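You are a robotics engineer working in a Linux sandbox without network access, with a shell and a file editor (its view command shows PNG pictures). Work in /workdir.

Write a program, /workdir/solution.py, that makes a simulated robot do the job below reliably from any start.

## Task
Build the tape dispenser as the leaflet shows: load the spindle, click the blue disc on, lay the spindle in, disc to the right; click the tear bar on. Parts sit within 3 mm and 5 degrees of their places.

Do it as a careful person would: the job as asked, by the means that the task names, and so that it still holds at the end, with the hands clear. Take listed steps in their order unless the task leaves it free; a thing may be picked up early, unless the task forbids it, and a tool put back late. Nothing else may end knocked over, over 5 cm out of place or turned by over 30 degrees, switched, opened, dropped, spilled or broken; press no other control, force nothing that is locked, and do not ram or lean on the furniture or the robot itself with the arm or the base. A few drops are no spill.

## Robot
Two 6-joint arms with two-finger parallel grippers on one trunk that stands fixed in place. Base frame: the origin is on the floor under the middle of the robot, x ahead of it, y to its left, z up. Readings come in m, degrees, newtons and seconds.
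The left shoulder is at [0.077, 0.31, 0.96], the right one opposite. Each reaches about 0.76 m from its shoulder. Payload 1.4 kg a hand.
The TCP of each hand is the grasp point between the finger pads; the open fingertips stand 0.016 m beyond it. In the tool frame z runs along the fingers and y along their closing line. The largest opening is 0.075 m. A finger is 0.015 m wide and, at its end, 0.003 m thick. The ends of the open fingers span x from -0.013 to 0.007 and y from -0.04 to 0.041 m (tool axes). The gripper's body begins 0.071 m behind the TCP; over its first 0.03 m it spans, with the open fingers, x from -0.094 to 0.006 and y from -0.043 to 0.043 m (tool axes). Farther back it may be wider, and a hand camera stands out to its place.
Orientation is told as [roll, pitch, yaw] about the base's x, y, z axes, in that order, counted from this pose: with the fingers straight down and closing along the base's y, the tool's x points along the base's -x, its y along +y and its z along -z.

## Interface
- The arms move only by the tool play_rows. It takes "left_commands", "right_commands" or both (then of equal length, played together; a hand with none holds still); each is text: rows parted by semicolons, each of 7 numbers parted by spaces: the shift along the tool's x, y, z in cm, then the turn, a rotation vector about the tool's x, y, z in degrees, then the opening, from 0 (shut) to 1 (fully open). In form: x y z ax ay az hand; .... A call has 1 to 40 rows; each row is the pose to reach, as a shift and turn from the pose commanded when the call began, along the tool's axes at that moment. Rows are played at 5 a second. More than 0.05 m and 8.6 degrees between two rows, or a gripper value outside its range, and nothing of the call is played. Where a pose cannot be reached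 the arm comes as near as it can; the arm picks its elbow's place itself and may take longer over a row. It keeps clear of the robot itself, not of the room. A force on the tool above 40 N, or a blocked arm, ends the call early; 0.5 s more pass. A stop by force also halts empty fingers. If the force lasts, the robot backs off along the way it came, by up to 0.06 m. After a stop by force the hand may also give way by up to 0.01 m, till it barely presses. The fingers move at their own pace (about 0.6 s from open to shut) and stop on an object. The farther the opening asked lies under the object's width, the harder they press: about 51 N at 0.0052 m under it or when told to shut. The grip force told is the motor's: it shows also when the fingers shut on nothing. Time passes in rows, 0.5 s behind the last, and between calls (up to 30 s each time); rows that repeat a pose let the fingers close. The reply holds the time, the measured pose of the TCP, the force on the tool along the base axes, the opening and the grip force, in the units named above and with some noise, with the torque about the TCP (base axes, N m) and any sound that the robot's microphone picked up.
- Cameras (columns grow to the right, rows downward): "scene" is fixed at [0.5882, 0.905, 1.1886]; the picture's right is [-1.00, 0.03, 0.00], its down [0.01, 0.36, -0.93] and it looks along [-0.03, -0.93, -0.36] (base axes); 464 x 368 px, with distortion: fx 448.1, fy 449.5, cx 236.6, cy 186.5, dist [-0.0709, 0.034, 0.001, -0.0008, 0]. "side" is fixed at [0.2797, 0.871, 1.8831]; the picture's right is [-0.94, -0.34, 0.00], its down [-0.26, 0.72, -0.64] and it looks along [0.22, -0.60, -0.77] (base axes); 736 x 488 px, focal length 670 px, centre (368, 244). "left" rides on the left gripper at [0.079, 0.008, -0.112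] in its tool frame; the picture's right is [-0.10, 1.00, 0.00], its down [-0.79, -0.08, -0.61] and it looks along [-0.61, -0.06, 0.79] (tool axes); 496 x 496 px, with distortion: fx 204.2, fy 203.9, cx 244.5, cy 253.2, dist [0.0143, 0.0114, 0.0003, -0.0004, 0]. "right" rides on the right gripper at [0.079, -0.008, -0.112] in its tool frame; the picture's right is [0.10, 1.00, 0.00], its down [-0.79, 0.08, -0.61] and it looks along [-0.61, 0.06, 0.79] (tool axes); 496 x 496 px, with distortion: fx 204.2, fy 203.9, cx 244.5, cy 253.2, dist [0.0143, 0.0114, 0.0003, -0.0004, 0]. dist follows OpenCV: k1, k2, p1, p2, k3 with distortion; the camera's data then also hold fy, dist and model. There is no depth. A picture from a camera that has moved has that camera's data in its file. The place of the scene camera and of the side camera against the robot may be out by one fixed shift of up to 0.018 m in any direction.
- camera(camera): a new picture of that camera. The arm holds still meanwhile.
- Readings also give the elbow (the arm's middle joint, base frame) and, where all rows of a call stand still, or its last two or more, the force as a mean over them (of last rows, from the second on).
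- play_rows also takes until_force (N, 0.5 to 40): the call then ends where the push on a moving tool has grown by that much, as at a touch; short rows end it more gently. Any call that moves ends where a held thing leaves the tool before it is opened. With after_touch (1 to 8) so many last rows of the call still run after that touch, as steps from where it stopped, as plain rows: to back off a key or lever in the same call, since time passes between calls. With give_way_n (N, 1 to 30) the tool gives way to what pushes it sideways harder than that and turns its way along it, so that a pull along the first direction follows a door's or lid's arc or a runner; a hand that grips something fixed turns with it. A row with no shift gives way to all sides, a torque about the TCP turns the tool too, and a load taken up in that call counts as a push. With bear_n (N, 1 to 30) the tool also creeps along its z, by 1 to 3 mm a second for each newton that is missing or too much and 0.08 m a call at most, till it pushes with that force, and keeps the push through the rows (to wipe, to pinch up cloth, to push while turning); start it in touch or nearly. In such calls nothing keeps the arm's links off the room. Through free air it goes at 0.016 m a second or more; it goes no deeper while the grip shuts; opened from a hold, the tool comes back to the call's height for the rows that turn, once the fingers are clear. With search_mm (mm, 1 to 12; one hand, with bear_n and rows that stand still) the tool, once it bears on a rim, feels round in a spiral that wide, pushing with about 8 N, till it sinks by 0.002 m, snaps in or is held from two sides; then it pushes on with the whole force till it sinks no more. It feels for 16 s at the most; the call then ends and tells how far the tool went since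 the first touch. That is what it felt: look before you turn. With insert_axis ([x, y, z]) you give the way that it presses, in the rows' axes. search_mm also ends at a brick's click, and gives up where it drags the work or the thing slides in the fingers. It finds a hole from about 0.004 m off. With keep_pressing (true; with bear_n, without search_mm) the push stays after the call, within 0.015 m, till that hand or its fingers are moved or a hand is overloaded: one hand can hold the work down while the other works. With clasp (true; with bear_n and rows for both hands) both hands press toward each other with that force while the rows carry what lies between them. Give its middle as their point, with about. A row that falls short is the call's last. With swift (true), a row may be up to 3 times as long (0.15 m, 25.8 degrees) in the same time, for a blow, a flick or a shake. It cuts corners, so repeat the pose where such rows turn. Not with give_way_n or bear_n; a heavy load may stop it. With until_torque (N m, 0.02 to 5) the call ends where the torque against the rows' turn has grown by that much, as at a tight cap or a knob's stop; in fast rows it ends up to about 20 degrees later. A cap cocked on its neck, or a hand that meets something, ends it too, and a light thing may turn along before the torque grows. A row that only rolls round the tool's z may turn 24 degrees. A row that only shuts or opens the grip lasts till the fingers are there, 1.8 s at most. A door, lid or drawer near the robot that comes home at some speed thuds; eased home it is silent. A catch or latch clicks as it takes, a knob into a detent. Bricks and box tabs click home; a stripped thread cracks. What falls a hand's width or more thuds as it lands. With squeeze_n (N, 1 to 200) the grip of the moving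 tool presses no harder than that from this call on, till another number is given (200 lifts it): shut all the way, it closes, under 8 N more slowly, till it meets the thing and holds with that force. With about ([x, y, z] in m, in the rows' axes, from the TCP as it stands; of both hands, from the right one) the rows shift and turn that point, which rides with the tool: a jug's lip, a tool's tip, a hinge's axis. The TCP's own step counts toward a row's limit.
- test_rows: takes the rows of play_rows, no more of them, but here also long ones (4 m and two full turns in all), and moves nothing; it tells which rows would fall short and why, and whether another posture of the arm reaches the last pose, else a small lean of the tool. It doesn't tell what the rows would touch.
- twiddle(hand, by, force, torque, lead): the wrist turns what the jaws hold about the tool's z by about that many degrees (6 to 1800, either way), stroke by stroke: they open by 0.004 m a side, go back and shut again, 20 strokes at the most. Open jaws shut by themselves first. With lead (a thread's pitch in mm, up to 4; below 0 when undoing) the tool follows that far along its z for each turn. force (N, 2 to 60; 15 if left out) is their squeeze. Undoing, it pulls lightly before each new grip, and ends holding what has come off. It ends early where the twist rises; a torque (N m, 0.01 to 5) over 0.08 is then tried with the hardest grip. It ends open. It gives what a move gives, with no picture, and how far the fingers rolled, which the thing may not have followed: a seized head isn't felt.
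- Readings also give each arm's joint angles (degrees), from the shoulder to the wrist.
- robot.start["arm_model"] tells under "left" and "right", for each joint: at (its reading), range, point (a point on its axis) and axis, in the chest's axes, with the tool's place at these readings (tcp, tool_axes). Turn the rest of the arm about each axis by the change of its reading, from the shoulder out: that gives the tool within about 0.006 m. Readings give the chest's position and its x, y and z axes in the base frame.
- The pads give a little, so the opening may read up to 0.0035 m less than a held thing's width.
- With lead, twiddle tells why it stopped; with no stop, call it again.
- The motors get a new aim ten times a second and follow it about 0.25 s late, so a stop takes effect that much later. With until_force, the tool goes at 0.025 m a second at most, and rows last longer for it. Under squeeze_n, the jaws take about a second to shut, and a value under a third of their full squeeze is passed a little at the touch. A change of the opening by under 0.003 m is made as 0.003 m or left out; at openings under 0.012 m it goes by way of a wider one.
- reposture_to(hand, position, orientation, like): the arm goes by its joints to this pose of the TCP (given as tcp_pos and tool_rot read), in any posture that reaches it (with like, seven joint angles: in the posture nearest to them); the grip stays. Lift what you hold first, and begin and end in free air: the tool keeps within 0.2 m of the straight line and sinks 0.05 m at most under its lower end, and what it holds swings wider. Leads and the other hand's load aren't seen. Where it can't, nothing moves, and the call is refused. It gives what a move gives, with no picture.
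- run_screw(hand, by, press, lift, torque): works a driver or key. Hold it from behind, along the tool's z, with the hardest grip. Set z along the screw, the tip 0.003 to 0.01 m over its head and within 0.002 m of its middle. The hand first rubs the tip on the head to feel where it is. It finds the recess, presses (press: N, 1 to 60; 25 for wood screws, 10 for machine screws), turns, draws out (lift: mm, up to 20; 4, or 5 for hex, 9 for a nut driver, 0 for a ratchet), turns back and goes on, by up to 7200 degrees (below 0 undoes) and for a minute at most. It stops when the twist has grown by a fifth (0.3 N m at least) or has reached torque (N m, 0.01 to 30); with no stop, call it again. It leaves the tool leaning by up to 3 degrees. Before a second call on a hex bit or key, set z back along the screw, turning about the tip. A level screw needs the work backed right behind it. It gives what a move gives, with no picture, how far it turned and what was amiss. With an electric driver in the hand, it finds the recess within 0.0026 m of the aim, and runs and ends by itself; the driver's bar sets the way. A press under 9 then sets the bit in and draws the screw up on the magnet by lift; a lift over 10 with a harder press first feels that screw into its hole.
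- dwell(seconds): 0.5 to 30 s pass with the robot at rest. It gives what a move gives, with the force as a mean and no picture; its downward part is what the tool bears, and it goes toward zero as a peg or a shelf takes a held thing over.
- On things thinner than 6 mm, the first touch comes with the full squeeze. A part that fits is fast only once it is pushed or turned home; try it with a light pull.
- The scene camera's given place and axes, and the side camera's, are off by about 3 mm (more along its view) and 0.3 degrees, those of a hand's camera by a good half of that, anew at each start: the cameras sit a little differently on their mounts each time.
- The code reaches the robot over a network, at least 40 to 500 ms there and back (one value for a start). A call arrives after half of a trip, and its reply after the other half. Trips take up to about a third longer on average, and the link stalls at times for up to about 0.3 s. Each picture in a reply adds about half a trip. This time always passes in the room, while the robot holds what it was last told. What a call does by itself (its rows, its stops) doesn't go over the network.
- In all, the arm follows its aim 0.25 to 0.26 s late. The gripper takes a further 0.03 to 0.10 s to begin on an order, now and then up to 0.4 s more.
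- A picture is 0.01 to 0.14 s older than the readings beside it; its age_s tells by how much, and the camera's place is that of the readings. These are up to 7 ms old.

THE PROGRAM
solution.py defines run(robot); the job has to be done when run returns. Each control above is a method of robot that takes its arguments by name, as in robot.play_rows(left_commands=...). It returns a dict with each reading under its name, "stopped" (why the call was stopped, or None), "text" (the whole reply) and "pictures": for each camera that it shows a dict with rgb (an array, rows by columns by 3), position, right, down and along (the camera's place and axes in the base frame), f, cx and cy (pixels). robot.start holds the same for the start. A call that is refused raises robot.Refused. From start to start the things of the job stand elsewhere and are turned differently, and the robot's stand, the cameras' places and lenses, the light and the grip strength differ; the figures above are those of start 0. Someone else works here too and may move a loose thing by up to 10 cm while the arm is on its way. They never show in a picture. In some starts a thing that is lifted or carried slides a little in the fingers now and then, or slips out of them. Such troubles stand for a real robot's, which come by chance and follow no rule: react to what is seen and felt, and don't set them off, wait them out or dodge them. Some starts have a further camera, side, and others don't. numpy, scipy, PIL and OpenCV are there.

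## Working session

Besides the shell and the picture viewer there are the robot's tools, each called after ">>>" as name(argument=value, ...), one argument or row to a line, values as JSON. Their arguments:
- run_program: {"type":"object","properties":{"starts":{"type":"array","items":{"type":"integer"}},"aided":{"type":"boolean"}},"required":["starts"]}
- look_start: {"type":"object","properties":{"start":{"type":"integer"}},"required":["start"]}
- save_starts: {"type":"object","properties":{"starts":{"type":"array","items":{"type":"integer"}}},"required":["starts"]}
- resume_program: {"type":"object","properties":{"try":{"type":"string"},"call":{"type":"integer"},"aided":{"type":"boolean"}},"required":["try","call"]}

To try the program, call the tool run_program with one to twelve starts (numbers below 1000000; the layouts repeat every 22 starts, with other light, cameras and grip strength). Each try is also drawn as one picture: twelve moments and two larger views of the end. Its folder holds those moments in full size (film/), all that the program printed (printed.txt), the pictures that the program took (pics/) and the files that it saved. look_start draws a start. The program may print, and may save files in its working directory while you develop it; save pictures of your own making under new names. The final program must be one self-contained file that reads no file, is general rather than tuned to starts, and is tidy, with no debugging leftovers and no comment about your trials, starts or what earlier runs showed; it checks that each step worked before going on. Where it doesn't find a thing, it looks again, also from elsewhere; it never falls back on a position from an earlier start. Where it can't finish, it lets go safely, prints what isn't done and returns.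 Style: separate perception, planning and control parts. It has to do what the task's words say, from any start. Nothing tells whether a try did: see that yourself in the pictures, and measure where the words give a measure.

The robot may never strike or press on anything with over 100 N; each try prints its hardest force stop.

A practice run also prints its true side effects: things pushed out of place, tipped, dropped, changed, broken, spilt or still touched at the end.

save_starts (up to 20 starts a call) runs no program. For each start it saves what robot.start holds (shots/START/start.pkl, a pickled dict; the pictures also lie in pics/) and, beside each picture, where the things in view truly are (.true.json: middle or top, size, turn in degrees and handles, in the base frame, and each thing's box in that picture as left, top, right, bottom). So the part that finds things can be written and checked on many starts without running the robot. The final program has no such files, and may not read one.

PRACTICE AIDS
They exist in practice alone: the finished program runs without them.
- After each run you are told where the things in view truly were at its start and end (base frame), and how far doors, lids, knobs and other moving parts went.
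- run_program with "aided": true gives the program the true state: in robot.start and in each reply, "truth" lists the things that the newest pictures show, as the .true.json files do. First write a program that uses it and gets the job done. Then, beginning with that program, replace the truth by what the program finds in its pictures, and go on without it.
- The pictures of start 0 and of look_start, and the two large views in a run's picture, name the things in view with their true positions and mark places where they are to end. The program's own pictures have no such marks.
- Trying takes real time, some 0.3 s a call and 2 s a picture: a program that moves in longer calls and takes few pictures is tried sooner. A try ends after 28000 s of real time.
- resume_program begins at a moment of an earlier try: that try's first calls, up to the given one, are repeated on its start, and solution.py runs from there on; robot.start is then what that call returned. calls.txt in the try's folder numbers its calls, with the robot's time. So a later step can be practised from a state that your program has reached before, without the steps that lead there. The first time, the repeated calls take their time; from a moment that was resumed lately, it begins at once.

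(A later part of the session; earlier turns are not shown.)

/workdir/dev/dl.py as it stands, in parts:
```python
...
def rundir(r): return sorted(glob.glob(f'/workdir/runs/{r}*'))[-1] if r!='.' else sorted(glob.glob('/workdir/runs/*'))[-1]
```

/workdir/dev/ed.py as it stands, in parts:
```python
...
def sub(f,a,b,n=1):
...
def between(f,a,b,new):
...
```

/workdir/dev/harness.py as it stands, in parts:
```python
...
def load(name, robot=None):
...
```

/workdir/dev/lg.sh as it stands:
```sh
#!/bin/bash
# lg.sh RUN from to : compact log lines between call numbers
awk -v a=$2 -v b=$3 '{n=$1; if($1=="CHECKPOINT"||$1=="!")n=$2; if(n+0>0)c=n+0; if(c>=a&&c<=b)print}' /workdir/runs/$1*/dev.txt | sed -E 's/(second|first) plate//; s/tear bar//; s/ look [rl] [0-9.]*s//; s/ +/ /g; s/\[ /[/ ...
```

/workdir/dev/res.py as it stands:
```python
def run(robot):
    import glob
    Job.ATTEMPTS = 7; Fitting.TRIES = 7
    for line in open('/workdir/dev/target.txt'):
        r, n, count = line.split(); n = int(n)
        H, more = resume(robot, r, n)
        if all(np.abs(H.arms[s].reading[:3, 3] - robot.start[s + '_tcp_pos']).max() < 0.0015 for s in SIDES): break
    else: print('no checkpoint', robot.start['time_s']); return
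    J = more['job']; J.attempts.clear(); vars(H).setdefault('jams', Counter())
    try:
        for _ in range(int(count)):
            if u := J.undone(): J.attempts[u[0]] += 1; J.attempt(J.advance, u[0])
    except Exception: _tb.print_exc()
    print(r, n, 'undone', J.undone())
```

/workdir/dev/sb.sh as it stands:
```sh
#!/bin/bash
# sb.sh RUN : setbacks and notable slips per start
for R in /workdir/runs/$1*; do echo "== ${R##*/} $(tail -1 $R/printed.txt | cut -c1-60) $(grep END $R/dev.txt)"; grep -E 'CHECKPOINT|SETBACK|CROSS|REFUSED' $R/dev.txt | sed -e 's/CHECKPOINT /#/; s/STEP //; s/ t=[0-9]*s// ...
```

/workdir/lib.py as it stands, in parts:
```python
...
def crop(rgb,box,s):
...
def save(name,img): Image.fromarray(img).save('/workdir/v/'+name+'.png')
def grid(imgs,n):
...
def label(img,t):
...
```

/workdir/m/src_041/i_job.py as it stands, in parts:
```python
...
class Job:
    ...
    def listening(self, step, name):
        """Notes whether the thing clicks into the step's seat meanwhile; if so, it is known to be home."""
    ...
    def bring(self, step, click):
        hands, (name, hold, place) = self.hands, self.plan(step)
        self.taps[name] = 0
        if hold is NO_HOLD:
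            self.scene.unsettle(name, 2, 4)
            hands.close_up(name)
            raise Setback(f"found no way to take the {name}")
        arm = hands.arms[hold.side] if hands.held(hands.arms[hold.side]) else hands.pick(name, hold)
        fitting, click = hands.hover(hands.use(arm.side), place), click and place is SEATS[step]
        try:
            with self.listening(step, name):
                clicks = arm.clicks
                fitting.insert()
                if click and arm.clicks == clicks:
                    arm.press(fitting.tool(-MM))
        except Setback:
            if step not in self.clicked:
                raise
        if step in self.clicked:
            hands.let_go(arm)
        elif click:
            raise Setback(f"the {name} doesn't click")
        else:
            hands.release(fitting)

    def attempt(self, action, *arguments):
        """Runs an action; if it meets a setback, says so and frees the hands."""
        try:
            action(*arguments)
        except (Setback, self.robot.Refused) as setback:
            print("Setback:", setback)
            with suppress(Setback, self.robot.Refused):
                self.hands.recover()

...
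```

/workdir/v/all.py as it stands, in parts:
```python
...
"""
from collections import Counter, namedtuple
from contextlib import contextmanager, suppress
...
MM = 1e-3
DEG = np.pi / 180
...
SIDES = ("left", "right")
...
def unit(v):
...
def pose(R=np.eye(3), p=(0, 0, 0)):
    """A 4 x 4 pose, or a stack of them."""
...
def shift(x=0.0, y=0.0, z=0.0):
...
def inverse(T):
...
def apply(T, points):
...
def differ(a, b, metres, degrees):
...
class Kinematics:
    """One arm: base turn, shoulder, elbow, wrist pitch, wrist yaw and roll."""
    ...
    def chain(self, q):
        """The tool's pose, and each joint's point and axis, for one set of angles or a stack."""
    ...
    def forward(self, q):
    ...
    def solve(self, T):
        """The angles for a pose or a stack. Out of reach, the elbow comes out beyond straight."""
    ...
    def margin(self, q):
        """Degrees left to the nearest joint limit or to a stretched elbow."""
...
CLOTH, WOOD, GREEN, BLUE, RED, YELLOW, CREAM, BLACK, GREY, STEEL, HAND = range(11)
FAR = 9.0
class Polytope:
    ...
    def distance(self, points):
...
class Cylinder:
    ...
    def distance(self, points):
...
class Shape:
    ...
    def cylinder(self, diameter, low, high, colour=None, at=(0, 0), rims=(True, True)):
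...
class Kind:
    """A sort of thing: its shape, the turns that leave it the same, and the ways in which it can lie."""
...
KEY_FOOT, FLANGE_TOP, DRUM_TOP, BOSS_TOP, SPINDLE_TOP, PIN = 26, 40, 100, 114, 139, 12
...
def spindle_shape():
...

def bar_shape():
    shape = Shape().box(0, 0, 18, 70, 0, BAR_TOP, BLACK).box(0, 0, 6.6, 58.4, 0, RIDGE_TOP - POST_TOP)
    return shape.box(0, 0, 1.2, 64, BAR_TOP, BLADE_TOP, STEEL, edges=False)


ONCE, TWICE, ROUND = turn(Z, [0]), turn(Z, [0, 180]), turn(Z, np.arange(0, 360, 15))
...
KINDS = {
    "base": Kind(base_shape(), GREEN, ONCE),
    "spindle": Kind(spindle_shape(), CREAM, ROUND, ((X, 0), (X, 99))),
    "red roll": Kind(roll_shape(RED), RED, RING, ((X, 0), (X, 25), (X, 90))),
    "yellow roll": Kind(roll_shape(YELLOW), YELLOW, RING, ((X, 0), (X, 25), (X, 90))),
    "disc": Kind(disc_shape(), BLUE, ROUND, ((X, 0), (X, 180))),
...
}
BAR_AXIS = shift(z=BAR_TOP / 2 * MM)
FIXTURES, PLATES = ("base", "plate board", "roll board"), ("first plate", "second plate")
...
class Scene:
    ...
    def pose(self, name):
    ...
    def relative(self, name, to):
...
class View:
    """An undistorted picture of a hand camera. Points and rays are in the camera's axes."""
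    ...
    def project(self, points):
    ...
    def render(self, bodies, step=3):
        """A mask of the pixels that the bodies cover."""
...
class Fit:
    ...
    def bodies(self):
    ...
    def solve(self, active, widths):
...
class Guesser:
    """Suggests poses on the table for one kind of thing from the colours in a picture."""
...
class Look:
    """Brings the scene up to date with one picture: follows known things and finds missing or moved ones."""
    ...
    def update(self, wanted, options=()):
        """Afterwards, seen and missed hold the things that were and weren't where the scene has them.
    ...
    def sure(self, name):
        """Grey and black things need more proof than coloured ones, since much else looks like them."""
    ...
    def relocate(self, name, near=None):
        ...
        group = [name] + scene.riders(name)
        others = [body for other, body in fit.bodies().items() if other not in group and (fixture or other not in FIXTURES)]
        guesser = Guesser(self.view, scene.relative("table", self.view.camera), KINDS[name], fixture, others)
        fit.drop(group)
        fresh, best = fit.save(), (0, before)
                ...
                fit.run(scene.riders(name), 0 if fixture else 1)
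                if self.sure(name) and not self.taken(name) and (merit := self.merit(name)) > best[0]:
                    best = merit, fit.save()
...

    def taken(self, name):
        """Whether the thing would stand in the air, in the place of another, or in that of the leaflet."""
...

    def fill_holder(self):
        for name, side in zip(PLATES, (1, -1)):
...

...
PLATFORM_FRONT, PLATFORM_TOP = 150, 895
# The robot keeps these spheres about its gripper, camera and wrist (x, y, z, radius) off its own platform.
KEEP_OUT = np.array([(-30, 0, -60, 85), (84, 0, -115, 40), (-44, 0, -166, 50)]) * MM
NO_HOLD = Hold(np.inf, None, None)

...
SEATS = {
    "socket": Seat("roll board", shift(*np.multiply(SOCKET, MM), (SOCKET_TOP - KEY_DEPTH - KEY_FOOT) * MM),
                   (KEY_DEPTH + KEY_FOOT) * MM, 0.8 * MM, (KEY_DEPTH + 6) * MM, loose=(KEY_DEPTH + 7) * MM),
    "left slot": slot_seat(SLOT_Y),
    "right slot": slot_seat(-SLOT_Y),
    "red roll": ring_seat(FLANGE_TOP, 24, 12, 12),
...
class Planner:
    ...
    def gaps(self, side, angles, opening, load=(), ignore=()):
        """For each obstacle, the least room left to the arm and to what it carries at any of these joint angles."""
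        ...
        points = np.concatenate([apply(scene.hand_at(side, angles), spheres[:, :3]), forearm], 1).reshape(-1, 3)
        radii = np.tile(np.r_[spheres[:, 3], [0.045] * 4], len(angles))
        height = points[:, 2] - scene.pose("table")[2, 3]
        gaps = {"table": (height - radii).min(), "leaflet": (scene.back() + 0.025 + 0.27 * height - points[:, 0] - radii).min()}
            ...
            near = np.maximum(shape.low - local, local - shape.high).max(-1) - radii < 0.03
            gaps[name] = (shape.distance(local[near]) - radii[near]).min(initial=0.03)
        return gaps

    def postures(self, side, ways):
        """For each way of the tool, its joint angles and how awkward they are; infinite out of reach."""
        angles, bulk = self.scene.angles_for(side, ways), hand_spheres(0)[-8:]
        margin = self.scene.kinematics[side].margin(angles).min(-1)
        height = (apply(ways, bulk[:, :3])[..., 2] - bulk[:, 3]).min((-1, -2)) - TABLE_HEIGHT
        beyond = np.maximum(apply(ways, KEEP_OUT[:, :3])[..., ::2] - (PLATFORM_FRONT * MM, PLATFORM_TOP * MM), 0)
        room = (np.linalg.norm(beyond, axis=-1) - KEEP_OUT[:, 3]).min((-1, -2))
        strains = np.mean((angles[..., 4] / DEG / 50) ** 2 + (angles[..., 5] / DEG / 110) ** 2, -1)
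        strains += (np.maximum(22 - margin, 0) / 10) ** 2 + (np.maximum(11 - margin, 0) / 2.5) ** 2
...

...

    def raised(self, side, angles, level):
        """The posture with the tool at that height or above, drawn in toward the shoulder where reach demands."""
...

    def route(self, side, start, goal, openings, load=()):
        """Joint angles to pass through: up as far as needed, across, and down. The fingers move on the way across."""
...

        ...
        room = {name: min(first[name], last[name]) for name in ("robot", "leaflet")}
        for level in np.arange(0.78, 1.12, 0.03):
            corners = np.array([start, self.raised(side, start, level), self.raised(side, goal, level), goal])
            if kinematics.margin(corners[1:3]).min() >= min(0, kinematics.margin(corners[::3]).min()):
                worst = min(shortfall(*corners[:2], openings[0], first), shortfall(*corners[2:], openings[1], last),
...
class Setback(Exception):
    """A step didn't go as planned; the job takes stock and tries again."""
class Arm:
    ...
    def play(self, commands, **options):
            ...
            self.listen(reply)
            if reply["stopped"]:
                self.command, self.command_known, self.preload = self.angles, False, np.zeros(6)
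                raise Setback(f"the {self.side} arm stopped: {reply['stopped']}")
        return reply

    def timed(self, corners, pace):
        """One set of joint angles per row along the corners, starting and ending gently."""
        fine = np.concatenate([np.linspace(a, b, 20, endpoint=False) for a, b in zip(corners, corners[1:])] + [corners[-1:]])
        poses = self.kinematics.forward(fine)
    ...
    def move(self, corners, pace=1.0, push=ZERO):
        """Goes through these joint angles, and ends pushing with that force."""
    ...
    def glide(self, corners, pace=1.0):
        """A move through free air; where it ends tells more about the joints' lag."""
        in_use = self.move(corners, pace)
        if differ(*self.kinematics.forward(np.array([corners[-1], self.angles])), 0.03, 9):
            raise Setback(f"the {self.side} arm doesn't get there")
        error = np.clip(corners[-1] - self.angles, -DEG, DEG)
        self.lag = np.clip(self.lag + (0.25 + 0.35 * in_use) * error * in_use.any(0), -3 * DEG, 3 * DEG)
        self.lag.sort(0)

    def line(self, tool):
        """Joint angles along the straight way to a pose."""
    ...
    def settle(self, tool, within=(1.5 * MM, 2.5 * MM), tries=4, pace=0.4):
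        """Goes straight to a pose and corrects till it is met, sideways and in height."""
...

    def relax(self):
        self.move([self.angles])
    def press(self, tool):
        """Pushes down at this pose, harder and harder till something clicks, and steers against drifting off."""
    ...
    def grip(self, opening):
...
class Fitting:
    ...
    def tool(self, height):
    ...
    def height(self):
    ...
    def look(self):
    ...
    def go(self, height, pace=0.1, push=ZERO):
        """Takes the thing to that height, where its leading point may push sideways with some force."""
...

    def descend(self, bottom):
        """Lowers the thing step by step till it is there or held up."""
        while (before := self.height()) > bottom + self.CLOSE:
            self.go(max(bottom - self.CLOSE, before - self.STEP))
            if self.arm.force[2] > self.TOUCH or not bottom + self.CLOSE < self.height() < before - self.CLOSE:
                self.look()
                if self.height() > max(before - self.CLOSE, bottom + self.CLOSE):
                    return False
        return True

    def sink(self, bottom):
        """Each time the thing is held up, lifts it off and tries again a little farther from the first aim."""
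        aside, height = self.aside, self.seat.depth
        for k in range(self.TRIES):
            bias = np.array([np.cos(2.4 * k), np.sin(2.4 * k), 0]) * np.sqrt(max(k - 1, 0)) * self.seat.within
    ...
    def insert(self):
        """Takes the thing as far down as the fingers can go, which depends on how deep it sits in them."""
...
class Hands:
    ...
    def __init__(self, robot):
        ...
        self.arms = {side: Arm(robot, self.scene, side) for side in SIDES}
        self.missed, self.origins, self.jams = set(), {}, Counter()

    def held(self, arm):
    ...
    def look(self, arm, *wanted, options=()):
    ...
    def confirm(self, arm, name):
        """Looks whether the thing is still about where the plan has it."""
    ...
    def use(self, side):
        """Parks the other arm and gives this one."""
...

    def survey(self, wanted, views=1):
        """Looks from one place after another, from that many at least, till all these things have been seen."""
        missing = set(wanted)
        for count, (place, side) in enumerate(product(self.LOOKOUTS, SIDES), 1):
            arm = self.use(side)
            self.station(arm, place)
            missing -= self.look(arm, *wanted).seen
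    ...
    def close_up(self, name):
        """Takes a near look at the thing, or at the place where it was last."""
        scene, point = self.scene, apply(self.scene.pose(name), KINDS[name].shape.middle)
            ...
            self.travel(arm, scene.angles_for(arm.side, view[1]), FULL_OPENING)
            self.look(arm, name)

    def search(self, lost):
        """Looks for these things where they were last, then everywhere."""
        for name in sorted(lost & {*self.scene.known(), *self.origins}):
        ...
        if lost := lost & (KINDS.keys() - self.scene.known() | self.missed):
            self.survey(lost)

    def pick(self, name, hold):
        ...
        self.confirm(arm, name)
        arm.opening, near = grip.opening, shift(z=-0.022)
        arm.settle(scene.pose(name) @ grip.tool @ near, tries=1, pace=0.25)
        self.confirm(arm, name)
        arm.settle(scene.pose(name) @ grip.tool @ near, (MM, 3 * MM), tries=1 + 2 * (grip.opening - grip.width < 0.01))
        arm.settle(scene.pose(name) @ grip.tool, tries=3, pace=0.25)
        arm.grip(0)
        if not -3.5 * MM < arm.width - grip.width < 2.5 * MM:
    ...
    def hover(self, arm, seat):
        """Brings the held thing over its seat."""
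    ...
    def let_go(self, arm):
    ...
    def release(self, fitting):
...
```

```bash
cd /workdir/dev; cat > t27.py <<'E'
import pickle,glob,sys,numpy as np
np.set_printoptions(precision=1,suppress=True,linewidth=200)
D=[x for f in glob.glob(f'/workdir/runs/{sys.argv[1]}*/probe.pkl') for x in pickle.load(open(f,'rb'))]
for k in sorted({d[0] for d in D}):
    R=[d[1] for d in D if d[0]==k]; last=np.array([r[-1] for r in R]); first=np.array([r[0] for r in R]); prev=np.array([r[-2] for r in R])
    print(k,len(R),'calls %.1f'%np.mean([len(r) for r in R]),'first rms',np.sqrt((first**2).mean(0)),'prev',np.sqrt((prev**2).mean(0)),'last rms',np.sqrt((last**2).mean(0)),'|y| top',np.sort(abs(last[:,1]))[-6:])
E
python t27.py 045
```

```text
0 40 calls 3.0 first rms [0.9 0.7 0.9] prev [0.6 0.5 0.6] last rms [0.9 0.6 0.7] |y| top [0.9 0.9 0.9 1.  1.1 1.2]
1 40 calls 2.0 first rms [0.7 0.8 0.9] prev [0.7 0.8 0.9] last rms [0.7 0.7 0.6] |y| top [1.1 1.3 1.3 1.3 1.4 1.6]
2 40 calls 4.0 first rms [0.9 0.7 0.7] prev [0.5 0.5 0.7] last rms [0.5 0.4 0.7] |y| top [0.6 0.6 0.7 0.8 0.9 1. ]
3 40 calls 3.2 first rms [0.7 0.6 0.8] prev [0.6 0.5 0.7] last rms [0.7 0.7 0.6] |y| top [1.  1.  1.1 1.2 1.2 2.2]
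```

```bash
cd /workdir/dev; cat x2.py | head -30; cat > t28.py <<'E'
from dl import *
D,root=pickle.load(open('/workdir/runs/044_start51/probe.pkl','rb'))
K=Kinematics.__new__(Kinematics); K.root=root
def seg(p,a,b):
    t=np.clip((p-a)@(b-a)/((b-a)@(b-a)),0,1); return np.linalg.norm(p-a-t[...,None]*(b-a),axis=-1)
rows=[]
for q,t in D+[(np.array([13.2,-17.5,144.9,44.7,0.9,-13.9])*DEG,'REAL STOP')]:
    T,J,_=K.chain(q); P=apply(T,KEEP_OUT[:,:3])
    kind='body' if 'body' in t else 'REAL' if 'REAL' in t else 'ok' if 'short' not in t or 'in reach' in t else 'lim'
    beyond=np.maximum(P[:,::2]-(0.15,0.895),0); room=np.linalg.norm(beyond,axis=1)-KEEP_OUT[:,3]
    rows.append((kind,seg(P[1],root-0.06*Z,root+0.03*Z)*1000,seg(P[1],J[1],J[2])*1000,room*1000,q/DEG,P[1]*1000,t))
for r in sorted(rows,key=lambda r:r[1])[:22]: print(r[0],'col %.0f up %.0f'%r[1:3],r[3].round(),r[4].round(),r[5].round())
print()
for r in rows:
    if r[0]=='body': print('col %.0f up %.0f'%r[1:3],r[3].round(),r[4].round(),r[6][:250])
E
python t28.py
```

```text
def run(robot):
    H, more = resume(robot, '042_start51', 246); arm = H.arms['right']; K = arm.kinematics; rng = np.random.default_rng(1); out = []
    def test(q):
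        tw = twist_of(inverse(K.forward(arm.command)) @ K.forward(q)); row = np.r_[tw[:3] * 100, tw[3:] / DEG, 1]
        return robot.test_rows(right_commands=' '.join('%.4f' % v for v in row))['text']
    say(test(np.array([13.2, -17.5, 144.9, 44.7, 0.9, 0]) * DEG)[:600])
    n = 0
    while n < 260:
        q = np.array([rng.uniform(-20, 50), rng.uniform(-45, 25), rng.uniform(125, 168), rng.uniform(-10, 80), rng.uniform(-35, 35), rng.uniform(-70, 70)]) * DEG
        T = K.forward(q); w = T[None, None]
        beyond = np.maximum(apply(T, KEEP_OUT[:, :3])[..., ::2] - (PLATFORM_FRONT * MM, PLATFORM_TOP * MM), 0)
        c = apply(T, KEEP_OUT[1, :3]); r = np.linalg.norm((c - K.root)[:2])
        if (np.linalg.norm(beyond, axis=-1) - KEEP_OUT[:, 3]).min() < 0.005 or T[2, 3] < 0.755 or not 0.06 < r < 0.17 or T[2, 2] > -0.5: continue
        n += 1; out.append((q, test(q)))
    _pickle.dump((out, K.root), open('probe.pkl', 'wb'))
body col 62 up 52 [ 66.  55. 168.] [-13. -44. 144.  43.  -5.   2.] [ 121. -314.  990.]
body col 65 up 61 [  6.  71. 131.] [ 14. -25. 143.  54.  19.  13.] [  94. -247. 1006.]
lim col 66 up 57 [ 11.  68. 107.] [ 38. -16. 142.  53. -31.  -5.] [ 125. -296. 1003.]
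ok col 68 up 62 [ 31.  81. 157.] [ 22. -23. 136.  57.   4.  -7.] [ 122. -287. 1016.]
body col 69 up 52 [ 11.  36. 115.] [  1. -12. 144.  45.  13.   4.] [ 126. -278.  971.]
ok col 71 up 61 [ 57.  59. 166.] [ 20. -36. 141.  44.   9.  -6.] [ 128. -280.  994.]
REAL col 72 up 56 [ 10.  34. 117.] [ 13. -18. 145.  45.   1. -14.] [ 131. -314.  969.]
ok col 73 up 71 [ 77.  83. 183.] [ 16. -32. 135.  53. -21.   8.] [ 125. -282. 1018.]
ok col 73 up 63 [ 22.  92. 149.] [ 47. -20. 133.  65. -20.  17.] [  88. -244. 1027.]
ok col 75 up 68 [  8.  47. 142.] [ 28. -43. 146.  60.  23. -42.] [ 129. -330.  982.]
ok col 76 up 70 [ 42.  95. 170.] [ 27. -24. 133.  61.  -5.  11.] [ 106. -255. 1030.]
ok col 77 up 75 [ 40.  93. 170.] [ 47. -31. 134.  72. -25.  37.] [  59. -233. 1028.]
ok col 78 up 69 [ 47.  68. 160.] [ -2. -21. 137.  53.  -9.  11.] [ 136. -287. 1003.]
body col 78 up 58 [ 45.  28. 136.] [ -6. -28. 146.  37.  -1.   6.] [ 138. -297.  963.]
ok col 81 up 83 [ 57.  93. 185.] [ 38. -39. 135.  62. -14.  29.] [  71. -230. 1028.]
ok col 81 up 67 [ 24.  53. 143.] [  5. -15. 138.  55.  24. -23.] [ 139. -317.  988.]
lim col 81 up 77 [  9.  63. 141.] [ 10. -26. 140.  79.  32. -58.] [ 118. -356.  998.]
ok col 84 up 82 [ 77. 101. 196.] [-16. -32. 130.  69.  29. -33.] [ 108. -351. 1036.]
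body col 85 up 66 [ 20.  26. 120.] [ 37. -24. 144.  46. -27.  28.] [ 106. -229.  961.]
ok col 85 up 70 [ 48. 109. 178.] [ 15. -18. 130.  65.   0.   1.] [ 123. -281. 1044.]
lim col 86 up 67 [ 35.  32. 116.] [ 11.  -7. 142.  42. -35.   1.] [ 145. -311.  967.]
ok col 87 up 71 [  6.  31. 116.] [ -9. -14. 144.  47.  -8.  25.] [ 140. -267.  966.]

col 78 up 58 [ 45.  28. 136.] [ -6. -28. 146.  37.  -1.   6.] right hand would fall short: row 1 (row 1: the arm would meet the robot's body; short by 0.008 m and 3.0 degrees; no clear posture reaches the last pose from here; it does with the tool turned by [-7.0, 12.0, -4.0] degrees about the base axes)
col 62 up 52 [ 66.  55. 168.] [-13. -44. 144.  43.  -5.   2.] right hand would fall short: row 1 (row 1: the arm would meet the robot's body; short by 0.011 m and 4.0 degrees; no clear posture reaches the last pose from here; it does with the tool turned by [-5.0, 12.0, -7.0] degrees about the base axes)
col 69 up 52 [ 11.  36. 115.] [  1. -12. 144.  45.  13.   4.] right hand would fall short: row 1 (row 1: the arm would meet the robot's body; short by 0.013 m and 4.0 degrees; no clear posture reaches the last pose from here; it does with the tool turned by [-10.0, 11.0, 2.0] degrees about the base axes)
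col 65 up 61 [  6.  71. 131.] [ 14. -25. 143.  54.  19.  13.] right hand would fall short: row 1 (row 1: the arm would meet the robot's body; short by 0.015 m and 5.0 degrees; no clear posture reaches the last pose from here; it does with the tool turned by [-15.0, 0.0, -1.0] degrees about the base axes)
col 85 up 66 [ 20.  26. 120.] [ 37. -24. 144.  46. -27.  28.] right hand would fall short: row 1 (row 1: the arm would meet the robot's body; short by 0.006 m and 3.0 degrees; no clear posture reaches the last pose from here; it does with the tool turned by [-13.0, -2.0, -6.0] degrees about the base axes)
```

```bash
cd /workdir; sed -n 25,44p runs/043_start51/dev.txt | sed -E 's/ +/ /g; s/\[ /[/g' | cut -c1-260; grep -n -i "short\|near" runs/043_start51/calls.txt | head -5; sed -n 264,268p runs/043_start51/calls.txt | cut -c1-200
```

```text
261 move r at [264.2 -271.4 827.7] miss [7. -2.2 3.2 -0.8 -1.7 0. ] F [-0.1 0.7 -2.5] w 26.3
CHECKPOINT 261 STEP ridge #1 t=986s
PLAN tear bar right cost 6.7 pitch 10 w 70 
 ! 262 {'heard': 'thud, thud'}
 262 q [14.2 -17.9 145. 45.5 9.9 -88.6] cmd [14.2 -17.8 144.4 46.2 10.5 -88.7] 
262 move r at [257.3 -272.2 868.2] miss [6.7 0.9 2.3 0.1 -1.3 -0.2] F [0.1 0. -2.1] w 26.3
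 264 q [13.2 -17.5 144.9 44.7 0.9 -13.9] cmd [11.7 -16.9 144.2 42.2 -11.4 89.1] 
264 move r at [218. -278.4 866.9] miss [50.3 27.7 2.8 10.8 -9.8 -103.4] F [0. -0.1 -1. ] w 75.0
SETBACK the right arm doesn't get there
 265 q [13.2 -17.6 145. 44.6 0.9 -13.9] cmd [11.7 -16.9 144.2 42.2 -11.4 89.1] 
 268 q [11.5 -15.6 141.7 55.7 -4.9 -117.1] cmd [13. -23.7 135.4 60.9 0.1 -14.1] 
268 move r at [259.4 -320.1 882.1] miss [-48.7 39.8 39.3 11.7 -9.4 -101.3] F [-1.5 -0.8 -1.8] w 75.0
264 603.2 s play_rows
265 605.1 s play_rows
266 611.3 s play_rows
267 617.5 s play_rows
268 622.3 s play_rows
```

```bash
cd /workdir; cat dev/t24.py; cat dev/ed.py; dev/sb.sh 042_start85; dev/sb.sh 042_start80; dev/lg.sh 042_start85 1 24 120 | cut -c1-120 | tail -12;  dev/lg.sh 042_start85 250 275 120
```

```text
from dl import *
from multiprocessing import Pool
rec=[]; _sure=Look.sure
def shade(L,name):
    v=L.view; B=L.fit.bodies(); m=v.render([B[name]],2)&~v.hidden
    g=np.log(v.rgb[...,1].clip(0)+6); cloth=np.median(g[v.colours[...,CLOTH]>0.5])
    return (np.percentile(g[m],25)-cloth, np.median(g[m])-cloth) if m.sum()>5 else (9,9)
def sure(L,n):
    s=L.fit.support(L.scene.riders(n)); r=_sure(L,n)
    if len(s)>=12 and s.sum()>0.4*(len(s)+5) and not L.taken(n): rec.append((n,apply(L.scene.pose(n),KINDS[n].shape.middle),len(s),s.sum()/(len(s)+5),*shade(L,n)))
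    return False
def one(f):
    b,p,side,wanted,sc,tr=load(f); th=tr['things'] if isinstance(tr,dict) else tr
    if not set(FIXTURES)&sc.found: return []
    first=load(sorted(glob.glob(f[:-7]+'*.pkl'))[0]); rec.clear(); L=Look(sc,p,side); Look.sure=sure
    for n in ('tear bar','spacer'):
        sv=L.fit.save(); sc.found.discard(n); L.relocate(n); L.fit.restore(sv)
    Look.sure=_sure; W={'tear bar':'tear bar','spacer':'spacer ring'}
    return [(f[14:-4].replace('/looks',''),n,any(t['name']==W[n] and np.linalg.norm(t['centre']-m)<0.04 for t in th),*r,m) for n,m,*r in rec]
fs=[f for R in sorted(glob.glob('/workdir/runs/04[12]*')+glob.glob('/workdir/runs/03[04]_*')) for f in sorted(glob.glob(R+'/looks/*.pkl'))[:8]]
with Pool(2) as P: r=[x for y in P.map(one,fs,4) for x in y]
pickle.dump(r,open('/workdir/v/fp.pkl','wb'))
for n in ('tear bar','spacer'):
    T=np.array([x[3:7] for x in r if x[1]==n and x[2] and x[3]>=20 and x[4]>0.5]); print(n,len(T),'true p25 shade',np.percentile(T[:,2],[5,50,90,97,100]),'median',np.percentile(T[:,3],[5,50,90,97,100]))
    F=[x for x in r if x[1]==n and not x[2]]
    for x in sorted(F,key=lambda x:-x[4])[:9]: print('  ',x[0],x[3],'%.2f %.2f %.2f'%x[4:7],np.round(x[7]*1000))
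import glob
def sub(f,a,b,n=1):
    p=glob.glob('/workdir/src/'+f+'*')[0]; s=open(p).read(); assert a in s,a; assert n==0 or s.count(a)==n,(s.count(a),a); open(p,'w').write(s.replace(a,b))
def between(f,a,b,new):
    p=glob.glob('/workdir/src/'+f+'*')[0]; s=open(p).read(); i=s.index(a); j=s.index(b,i+1) if b else len(s); open(p,'w').write(s[:i]+new+s[j:])
== 042_start85 Not done: click the tear bar on END t=1201s
   #56 right slot #0 CROSS [6.2 -0.5 -21.3 -0.3 -6.7 0.3]
   #252 ridge #0 SETBACK found no way to take the tear bar
   #258 ridge #1 SETBACK found no way to take the tear bar
   #262 ridge #2 SETBACK found no way to take the tear bar
   #266 ridge #3 SETBACK found no way to take the tear bar
   #270 ridge #4 SETBACK found no way to take the tear bar
   #274 ridge #5 SETBACK found no way to take the tear bar
   #279 ridge #6 SETBACK found no way to take the tear bar
== 042_start80 Not done: lay the spindle in, disc to the right; click the t END t=1239s
   #217 notches #0 SETBACK the right arm stopped: stopped in row 7 (right hand): the held thing left the tool
   #227 notches #1 SETBACK can't see the spindle
   #255 notches #2 SETBACK can't see the spindle
   #281 notches #3 SETBACK can't see the spindle
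   #307 notches #4 SETBACK can't see the spindle
   #333 notches #5 SETBACK can't see the spindle
   #359 notches #6 SETBACK can't see the spindle
 5 
 8 
 11 
 14 
 17 
 20 
 22 57/0.39 te [-376. 84.3 14.4] low 750 tilt 11/11
CHECKPOINT 22 STEP left slot #0 t=78s
PLAN right cost 0.5 pitch 20 w 8 
252 spindle 211/0.66 te [4.8 6.7 2.1] low 774 tilt 90/90
INSPECT spindle [0.4 -0.4 -0.9] 0
CHECKPOINT 252 STEP ridge #0 t=1024s
PLAN None cost inf None 
256 66/0.40 te [-368. 82.1 11.6] low 750 tilt 11/17
SETBACK found no way to take the 
CHECKPOINT 258 STEP ridge #1 t=1041s
PLAN None cost inf None 
260 65/0.36 te [-368.1 81.6 11.1] low 750 tilt 11/15
SETBACK found no way to take the 
CHECKPOINT 262 STEP ridge #2 t=1084s
PLAN None cost inf None 
264 39/0.61 te [-366.6 82.8 13.3] low 750 tilt 11/22
SETBACK found no way to take the 
CHECKPOINT 266 STEP ridge #3 t=1097s
PLAN None cost inf None 
268 65/0.38 te [-367.7 82.3 11.5] low 750 tilt 11/19
SETBACK found no way to take the 
CHECKPOINT 270 STEP ridge #4 t=1108s
PLAN None cost inf None 
272 68/0.38 te [-365.4 83.8 12.2] low 750 tilt 11/26
SETBACK found no way to take the 
CHECKPOINT 274 STEP ridge #5 t=1122s
PLAN None cost inf None 
```

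```bash
cd /workdir; cp -r src m/src_042; cat > /tmp/e.py <<'E'
import sys; sys.path.insert(0,"/workdir/dev")
from ed import *
# compound reel
sub('b', '''def bar_shape():''', '''def reel_shape():
    shape = spindle_shape().cylinder(97, FLANGE_TOP, 64, RED).cylinder(92, 64, 74, BLACK).cylinder(97, 74, 98, YELLOW)
    return shape.cylinder(90, DRUM_TOP, DRUM_TOP + 4, BLUE).cylinder(42, DRUM_TOP + 4, BOSS_TOP, BLUE)


def bar_shape():''')
sub('b', '''BAR_AXIS = shift(''', '''REEL = Kind(reel_shape(), (RED, YELLOW, BLUE, CREAM), ROUND, ((X, 0), (X, 90)))  # the loaded spindle as a whole
BAR_AXIS = shift(''')
sub('e', '''        guesser = Guesser(self.view, scene.relative("table", self.view.camera), KINDS[name], fixture, others)
''', '''        kind = REEL if name == "spindle" == scene.nodes["disc"].parent else KINDS[name]
        guesser = Guesser(self.view, scene.relative("table", self.view.camera), kind, fixture, others)
''')
sub('e', '''if self.sure(name) and not self.taken(name) and (merit''', '''if self.sure(name) and not (self.taken(name) or self.pale(name)) and (merit''')
sub('e', '''    def fill_holder(self):''', '''    def pale(self, name):
        """Whether a black thing would have no part that is as dark as the cloth."""
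        view, cloth = self.view, self.view.colours[..., CLOTH] > 0.5
        if BLACK not in KINDS[name].colours or not cloth.any():
            return False
        light = view.rgb[view.render([self.fit.bodies()[name]], 2) & ~view.hidden, 1]
        return np.sum(light < 1.07 * np.median(view.rgb[cloth, 1])) <= len(light) / 4

    def fill_holder(self):''')
# own shoulder
sub('f', '''# The robot keeps these spheres about its gripper, camera and wrist (x, y, z, radius) off its own platform.
KEEP_OUT = np.array([(-30, 0, -60, 85), (84, 0, -115, 40), (-44, 0, -166, 50)]) * MM
''', '''# The robot keeps these spheres about its gripper, camera and wrist (x, y, z, radius) off its platform and its shoulders.
KEEP_OUT = np.array([(-30, 0, -60, 85), (84, 0, -115, 40), (-44, 0, -166, 50)]) * MM
SHOULDER_RADIUS = 0.055
''')
sub('f', '''        radii = np.tile(np.r_[spheres[:, 3], [0.045] * 4], len(angles))
''', '''        radii = np.tile(np.r_[spheres[:, 3], [0.045] * 4], len(angles))
''')
sub('f', '''            gaps[name] = (shape.distance(local[near]) - radii[near]).min(initial=0.03)
        return gaps
''', '''            gaps[name] = (shape.distance(local[near]) - radii[near]).min(initial=0.03)
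        return gaps | {"robot": min(gaps["robot"], self.shoulder_room(side, scene.kinematics[side].forward(angles)).min())}

    def shoulder_room(self, side, tools):
        away = apply(tools, KEEP_OUT[1, :3]) - self.scene.kinematics[side].root
        return np.linalg.norm(away, axis=-1) - KEEP_OUT[1, 3] - SHOULDER_RADIUS
''')
sub('f', '''        room = (np.linalg.norm(beyond, axis=-1) - KEEP_OUT[:, 3]).min((-1, -2))
''', '''        room = np.minimum((np.linalg.norm(beyond, axis=-1) - KEEP_OUT[:, 3]).min(-1), self.shoulder_room(side, ways)).min(-1)
''')
between('f', '    def raised(self', '    def route(', '''    def raised(self, side, angles, level, radius=0.0):
        """The posture with the tool at least that high and that far out from the shoulder, or drawn in as reach demands."""
        kinematics = self.scene.kinematics[side]
        T = kinematics.forward(angles)
        outward = (T[:3, 3] - kinematics.root) * (1, 1, 0)
        rise, stretch = max(level - T[2, 3], 0), max(radius - np.linalg.norm(outward), 0)
        if rise == stretch == 0:
            return angles
        options = kinematics.solve(pose(p=rise * Z + np.outer(stretch - np.arange(0, 0.15, 0.01), unit(outward))) @ T)
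        return options[np.minimum(kinematics.margin(options), 3).argmax()]

''')
sub('f', '''        for level in np.arange(0.78, 1.12, 0.03):
            corners = np.array([start, self.raised(side, start, level), self.raised(side, goal, level), goal])
''', '''        for level, radius in product(np.arange(0.78, 1.12, 0.03), (0, 0.28)):
            corners = np.array([start, *(self.raised(side, end, level, radius) for end in (start, goal)), goal])
''')
# arm
sub('g', '''            if reply["stopped"]:
                self.command, self.command_known, self.preload = self.angles, False, np.zeros(6)
                raise Setback(f"the {self.side} arm stopped: {reply['stopped']}")
        return reply
''', '''            if reply["stopped"]:
                raise self.halted(reply["stopped"])

    def halted(self, why):
        """Where the arm is halted, the robot takes that place as its command."""
        self.command, self.command_known, self.preload = self.angles, False, np.zeros(6)
        return Setback(f"the {self.side} arm was halted: {why}")
''')
sub('g', '''        in_use = self.move(corners, pace)
        if differ(*self.kinematics.forward(np.array([corners[-1], self.angles])), 0.03, 9):
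            raise Setback(f"the {self.side} arm doesn't get there")
''', '''        in_use = self.move(corners, pace)
        ends = self.kinematics.forward(np.array([corners[-1], self.angles]))
        if differ(*ends, 0.03, 9):
            raise self.halted("it doesn't get there")
        self.command_known &= not differ(*ends, 0.01, 3)
''')
sub('g', '''    def relax(self):''', '''    def straddle(self, tool, room):
        """Runs the open fingers in by short steps, anew from farther back if they stray too far for the room they have."""
        for _ in range(4):
            for back in (15 * MM, 8 * MM):
                self.glide(self.line(tool @ shift(z=-back)), 0.25)
                if abs((inverse(self.pose) @ tool)[1, 3]) > 0.6 * room:
                    break
            else:
                return self.settle(tool, tries=3, pace=0.25)
            self.glide(self.line(tool @ shift(z=-0.035)), 0.25)
        raise Setback(f"the {self.side} hand doesn't get in line")

    def relax(self):''')
between('g', '    def descend(self', '    def sink(', '''    def descend(self, bottom):
        """Lowers the thing step by step till it is there, or till even a full step brings it no lower."""
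        floor = bottom - self.CLOSE
        while (before := self.height()) > bottom + self.CLOSE:
            self.go(max(floor, before - self.STEP))
            if self.arm.force[2] > self.TOUCH or not bottom + self.CLOSE < self.height() < before - self.CLOSE:
                self.look()
                if self.height() > max(before - self.CLOSE, bottom + self.CLOSE):
                    if floor < before - self.STEP or self.arm.force[2] > 2 * self.TOUCH:
                        return False
                    floor = -FAR
        return True

''')
# hands
sub('h', '''        arm.opening, near = grip.opening, shift(z=-0.022)
        arm.settle(scene.pose(name) @ grip.tool @ near, tries=1, pace=0.25)
        self.confirm(arm, name)
        arm.settle(scene.pose(name) @ grip.tool @ near, (MM, 3 * MM), tries=1 + 2 * (grip.opening - grip.width < 0.01))
        arm.settle(scene.pose(name) @ grip.tool, tries=3, pace=0.25)
''', '''        arm.opening = grip.opening
        arm.glide(arm.line(scene.pose(name) @ grip.tool @ shift(z=-0.024)), 0.25)
        self.confirm(arm, name)
        arm.straddle(scene.pose(name) @ grip.tool, (grip.opening - grip.width) / 2)
''')
sub('h', '''        self.missed, self.origins, self.jams = set(), {}, Counter()
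''', '''        self.missed, self.origins, self.jams, self.searches = set(), {}, Counter(), 0
''')
sub('h', '''    def survey(self, wanted, views=1):
        """Looks from one place after another, from that many at least, till all these things have been seen."""
        missing = set(wanted)
        for count, (place, side) in enumerate(product(self.LOOKOUTS, SIDES), 1):
            arm = self.use(side)
''', '''    def survey(self, wanted, views=1, first=0):
        """Looks from one place after another, from that many at least, till all these things have been seen."""
        missing, stops = set(wanted), deque(product(self.LOOKOUTS, SIDES))
        stops.rotate(-first)
        for count, (place, side) in enumerate(stops, 1):
            arm = self.use(side)
''')
sub('a', 'import Counter, namedtuple', 'import Counter, deque, namedtuple')
sub('h', '''        """Takes a near look at the thing, or at the place where it was last."""''', '''        """Takes a near look at the thing, or at the place where it was last. Unless it is plainly there, it counts as lost."""''')
sub('h', '''            self.look(arm, name)

    def search(self, lost):
        """Looks for these things where they were last, then everywhere."""''', '''            if not self.look(arm, name).sure(name) and scene.nodes[name].parent == "table" and name not in FIXTURES:
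                scene.found.discard(name)

    def search(self, lost):
        """Looks for these things where they were last, then everywhere, each time beginning elsewhere."""''')
sub('h', '''            self.survey(lost)
''', '''            self.survey(lost, first=3 * self.searches)
            self.searches += 1
''')
# job
between('i', '        fitting, click = hands.hover(', '    def attempt(', '''        fitting, clicks = hands.hover(hands.use(arm.side), place), arm.clicks
        try:
            with self.listening(step, name):
                fitting.insert()
                if click and place is SEATS[step] and arm.clicks == clicks:
                    with suppress(Setback):
                        arm.press(fitting.tool(-MM))
        except Setback:
            if step not in self.clicked:
                raise
        if step in self.clicked:
            hands.let_go(arm)
        elif fitting.height() < fitting.seat.depth:
            hands.release(fitting)
        else:
            raise Setback(f"the {name} doesn't click")

''')
E
python /tmp/e.py; sed -n '/def bring/,/def attempt/p' src/i_job.py; cat dev/target.txt
```

```text
    def bring(self, step, click):
        hands, (name, hold, place) = self.hands, self.plan(step)
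        self.taps[name] = 0
        if hold is NO_HOLD:
            self.scene.unsettle(name, 2, 4)
            hands.close_up(name)
            raise Setback(f"found no way to take the {name}")
        arm = hands.arms[hold.side] if hands.held(hands.arms[hold.side]) else hands.pick(name, hold)
        fitting, clicks = hands.hover(hands.use(arm.side), place), arm.clicks
        try:
            with self.listening(step, name):
                fitting.insert()
                if click and place is SEATS[step] and arm.clicks == clicks:
                    with suppress(Setback):
                        arm.press(fitting.tool(-MM))
        except Setback:
            if step not in self.clicked:
                raise
        if step in self.clicked:
            hands.let_go(arm)
        elif fitting.height() < fitting.seat.depth:
            hands.release(fitting)
        else:
            raise Setback(f"the {name} doesn't click")

    def attempt(self, action, *arguments):
042_start51 246 2
```

```bash
cd /workdir; cat > /tmp/e.py <<'E'
import sys; sys.path.insert(0,"/workdir/dev")
from ed import *
sub('f','for level, radius in product(np.arange(0.78, 1.12, 0.03), (0, 0.28)):','for radius, level in product((0, 0.28), np.arange(0.78, 1.12, 0.03)):')
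sub('h','''            self.survey(lost, first=3 * self.searches)
            self.searches += 1
''','''            self.searches += 1
            self.survey(lost, first=3 * self.searches)
''')
E
python /tmp/e.py; sed -i "s/vars(H).setdefault('jams', Counter())/vars(H).setdefault('jams', Counter()); vars(H).setdefault('searches', 0)/" dev/res.py
cd dev; export OMP_NUM_THREADS=1 OPENBLAS_NUM_THREADS=1; cat > t29.py <<'E'
from dl import *
# replay the looks of the lost reel with the compound kind
r=rundir('042_start80')
for f in sorted(glob.glob(r+'/looks/*.pkl')):
    n=int(f[-7:-4])
    if not 227<n<256: continue
    b,p,side,w,sc2,tr=load(f); sc=load(b); t=time.time(); L=Look(sc,p,side).update(w)
    th=tr['things'] if isinstance(tr,dict) else tr; true=[x['centre'] for x in th if x['name']=='tape spindle']
    print(n,side,w,'found' if 'spindle' in sc.found else '-', apply(sc.pose('spindle'),KINDS['spindle'].shape.middle)*1000, sc.pose('spindle')[:3,2], true,'%.0fs'%(time.time()-t))
E
python t29.py; cat > t30.py <<'E'
from dl import *
r=rundir('042_start85'); sc=None
for f in sorted(glob.glob(r+'/looks/*.pkl'))[:6]:
    b,p,side,w,sc2,tr=load(f); sc=sc or load(b); L=Look(sc,p,side).update(w)
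    print(f[-7:-4],sorted(KINDS.keys()-sc.found), sc.pose('tear bar')[:3,3]*1000)
E
python t30.py
```

```text
232 left ('spindle',) found [389.53 151.54 825.31] [0.01 0.   1.  ] [[0.39, 0.15, 0.827]] 1s
234 left ('spindle',) found [390.82 151.03 823.38] [0.01 0.   1.  ] [[0.39, 0.15, 0.827]] 1s
237 right ('spindle',) found [389.53 149.37 826.11] [ 0.01 -0.01  1.  ] [[0.39, 0.15, 0.827]] 1s
240 left ('spindle',) found [390.15 151.38 823.52] [0.01 0.   1.  ] [[0.39, 0.15, 0.827]] 1s
243 right ('spindle',) found [390.6  152.04 823.54] [ 0.01 -0.    1.  ] [[0.39, 0.15, 0.827]] 1s
246 left ('spindle',) found [389.62 151.91 825.12] [0. 0. 1.] [[0.39, 0.15, 0.827]] 1s
249 right ('spindle',) - [391.3  151.19 866.36] [ 0.01 -0.    1.  ] [[0.39, 0.15, 0.827]] 1s
252 left ('spindle',) found [390.15 151.19 824.06] [ 0. -0.  1.] [[0.39, 0.15, 0.827]] 1s
255 right ('spindle',) found [388.71 148.52 826.83] [ 0.   -0.01  1.  ] [[0.39, 0.15, 0.827]] 1s
005 ['disc', 'first plate', 'plate board', 'second plate', 'tear bar'] [  0.    -0.   749.37]
008 ['tear bar'] [  0.    -0.   749.32]
011 ['tear bar'] [  0.    -0.   749.67]
014 ['tear bar'] [  0.    -0.   749.46]
017 ['tear bar'] [  0.    -0.   749.39]
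020 ['tear bar'] [  0.    -0.   749.58]
```

```bash
cd /workdir/dev; export OMP_NUM_THREADS=1 OPENBLAS_NUM_THREADS=1; cat t18.py; python t18.py 042_start85 "tear bar" 8 14 20 2>&1 | cut -c1-150 | tail -30
```

```text
from dl import *
import io
R=rundir(sys.argv[1]); name=sys.argv[2]
_sure=Look.sure; _spots=Guesser.spots; _poses=Guesser.poses
def sure(L,n):
    s=L.fit.support(L.scene.riders(n)); T=L.scene.pose(n)
    if n==name: print('     fit',apply(T,KINDS[n].shape.middle)*1000,'tilt %.0f'%angle_between(T[:3,2],Z),len(s),'%.2f'%(s.mean() if len(s) else 0),'taken',L.taken(n))
    return _sure(L,n)
def poses(G,spot):
    r=_poses(G,spot); print('  spot',spot*1000,len(r)); return r
Look.sure=sure; Guesser.poses=poses
for n in map(int,sys.argv[3:]):
    before,p,side,wanted,sc,tr=load(f'{R}/looks/{n:03d}.pkl'); sc=load(before)
    th=tr['things'] if isinstance(tr,dict) else tr
    print(n,wanted,[(t['centre'],t['tilt']) for t in th if name.split()[0] in t['name']],'back %.3f'%sc.back())
    L=Look(sc,p,side).update(wanted); print('  ->',name in L.seen)
     fit [607.91 538.86 762.37] tilt 1 12 0.23 taken False
     fit [609.85 537.07 762.8 ] tilt 89 8 0.25 taken False
     fit [607.29 541.59 763.65] tilt 90 12 0.17 taken False
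     fit [624.7  522.24 761.32] tilt 90 16 0.17 taken True
  spot [ 642.84 -422.75    0.  ] 4
     fit [ 564.97 -408.77  754.88] tilt 91 17 0.22 taken False
     fit [ 564.99 -407.88  754.85] tilt 92 26 0.21 taken False
     fit [ 597.98 -405.46  769.78] tilt 5 26 0.14 taken False
     fit [ 643.36 -401.47  770.03] tilt 89 26 0.38 taken True
  -> False
20 ('base', 'spindle', 'red roll', 'yellow roll', 'disc', 'roll board', 'plate board', 'first plate', 'second plate', 'spacer', 'tear bar') [([0.236, 
  spot [ 249.82 -329.18    0.  ] 3
     fit [ 230.36 -324.87  759.97] tilt 4 30 0.51 taken False
     fit [ 237.81 -331.55  780.6 ] tilt 89 40 0.33 taken False
     fit [ 233.27 -332.17  772.3 ] tilt 90 25 0.33 taken False
  spot [ 518.07 -460.18    0.  ] 4
     fit [ 503.39 -458.98  767.97] tilt 1 34 0.27 taken False
     fit [ 494.43 -448.19  782.36] tilt 90 29 0.13 taken False
     fit [ 519.77 -461.23  767.03] tilt 85 35 0.18 taken False
     fit [ 508.44 -420.41  786.47] tilt 88 28 0.19 taken False
  spot [ 649.08 -410.28    0.  ] 3
     fit [ 600.94 -405.72  772.29] tilt 87 36 0.53 taken False
     fit [ 597.27 -410.94  774.75] tilt 91 24 0.51 taken False
     fit [ 597.54 -408.28  775.24] tilt 13 35 0.59 taken False
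  spot [ 530.55 -404.04    0.  ] 4
     fit [ 590.01 -411.42  779.61] tilt 90 24 0.50 taken False
     fit [ 592.19 -404.82  775.07] tilt 86 36 0.52 taken False
     fit [ 597.16 -407.16  772.11] tilt 12 36 0.56 taken False
     fit [ 514.54 -464.94  769.25] tilt 1 32 0.21 taken False
  -> False
```

```bash
cd /workdir/dev; export OMP_NUM_THREADS=1 OPENBLAS_NUM_THREADS=1; cat > t31.py <<'E'
from dl import *
r=rundir(sys.argv[1]); ims=[]; word=sys.argv[2]
for n in map(int,sys.argv[3:]):
    b,p,side,w,sc,tr=load(f'{r}/looks/{n:03d}.pkl'); th=tr['things'] if isinstance(tr,dict) else tr
    c=[t['centre'] for t in th if t['name']==word]
    if not c: print(n,'not in view'); continue
    v=View(p,side,sc); px=v.project(apply(inverse(sc.pose(v.camera)),np.array(c[0]))); print(n,c,px)
    x,y=np.clip(px.astype(int),60,435); ims.append(label(np.clip(crop(v.rgb,(x-60,y-60,x+60,y+60),3),0,255).astype('u1'),str(n)))
save(grid(ims,3),'a')
E
rm -f ../v/a.png; python t31.py 042_start85 "tear bar" 5 8 11 14 17 20; grep -n "def save\|def grid" -A4 ../lib.py | head -20; ls ../v/a.png
```

```text
5 [[0.236, -0.319, 0.764]] [-188.15   64.07]
8 [[0.236, -0.319, 0.764]] [194.76  15.44]
11 [[0.236, -0.319, 0.764]] [-155.59   62.69]
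14 [[0.236, -0.319, 0.764]] [  65.2  -198.16]
17 [[0.236, -0.319, 0.764]] [130.48 279.92]
20 [[0.236, -0.319, 0.764]] [374.74  95.39]
13:def save(name,img): Image.fromarray(img).save('/workdir/v/'+name+'.png')
14:def grid(imgs,n):
15-    h=max(i.shape[0] for i in imgs); w=max(i.shape[1] for i in imgs)
16-    rows=(len(imgs)+n-1)//n
17-    out=np.zeros((rows*h,n*w,3),np.uint8)
18-    for k,i in enumerate(imgs): out[k//n*h:k//n*h+i.shape[0],k%n*w:k%n*w+i.shape[1]]=iTraceback (most recent call last):
  File "/workdir/dev/t31.py", line 9, in <module>
    save(grid(ims,3),'a')
    ~~~~^^^^^^^^^^^^^^^^^
  File "/workdir/lib.py", line 13, in save
    def save(name,img): Image.fromarray(img).save('/workdir/v/'+name+'.png')
                        ~~~~~~~~~~~~~~~^^^^^
    arr = obj.__array_interface__
          ^^^^^^^^^^^^^^^^^^^^^^^
AttributeError: 'str' object has no attribute '__array_interface__'
ls: cannot access '../v/a.png': No such file or directory
```

```bash
cd /workdir/dev; export OMP_NUM_THREADS=1 OPENBLAS_NUM_THREADS=1; sed -i "s/save(grid(ims,3),'a')/save('a',grid(ims,3))/" t31.py; python t31.py 042_start85 "tear bar" 8 17 20; python t18.py 042_start85 "tear bar" 8 17 2>&1 | cut -c1-100 | grep -A4 "spot \[ *2[0-9][0-9]\...  *-3"
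```

```text
8 [[0.236, -0.319, 0.764]] [194.76  15.44]
17 [[0.236, -0.319, 0.764]] [130.48 279.92]
20 [[0.236, -0.319, 0.764]] [374.74  95.39]
  spot [ 268.53 -341.65    0.  ] 3
     fit [ 237.14 -329.59  766.38] tilt 1 14 0.84 taken False
     fit [ 229.25 -323.63  785.06] tilt 86 11 0.78 taken False
     fit [ 235.54 -328.1   766.75] tilt 90 11 0.72 taken False
  spot [674.03 382.01   0.  ] 0
```

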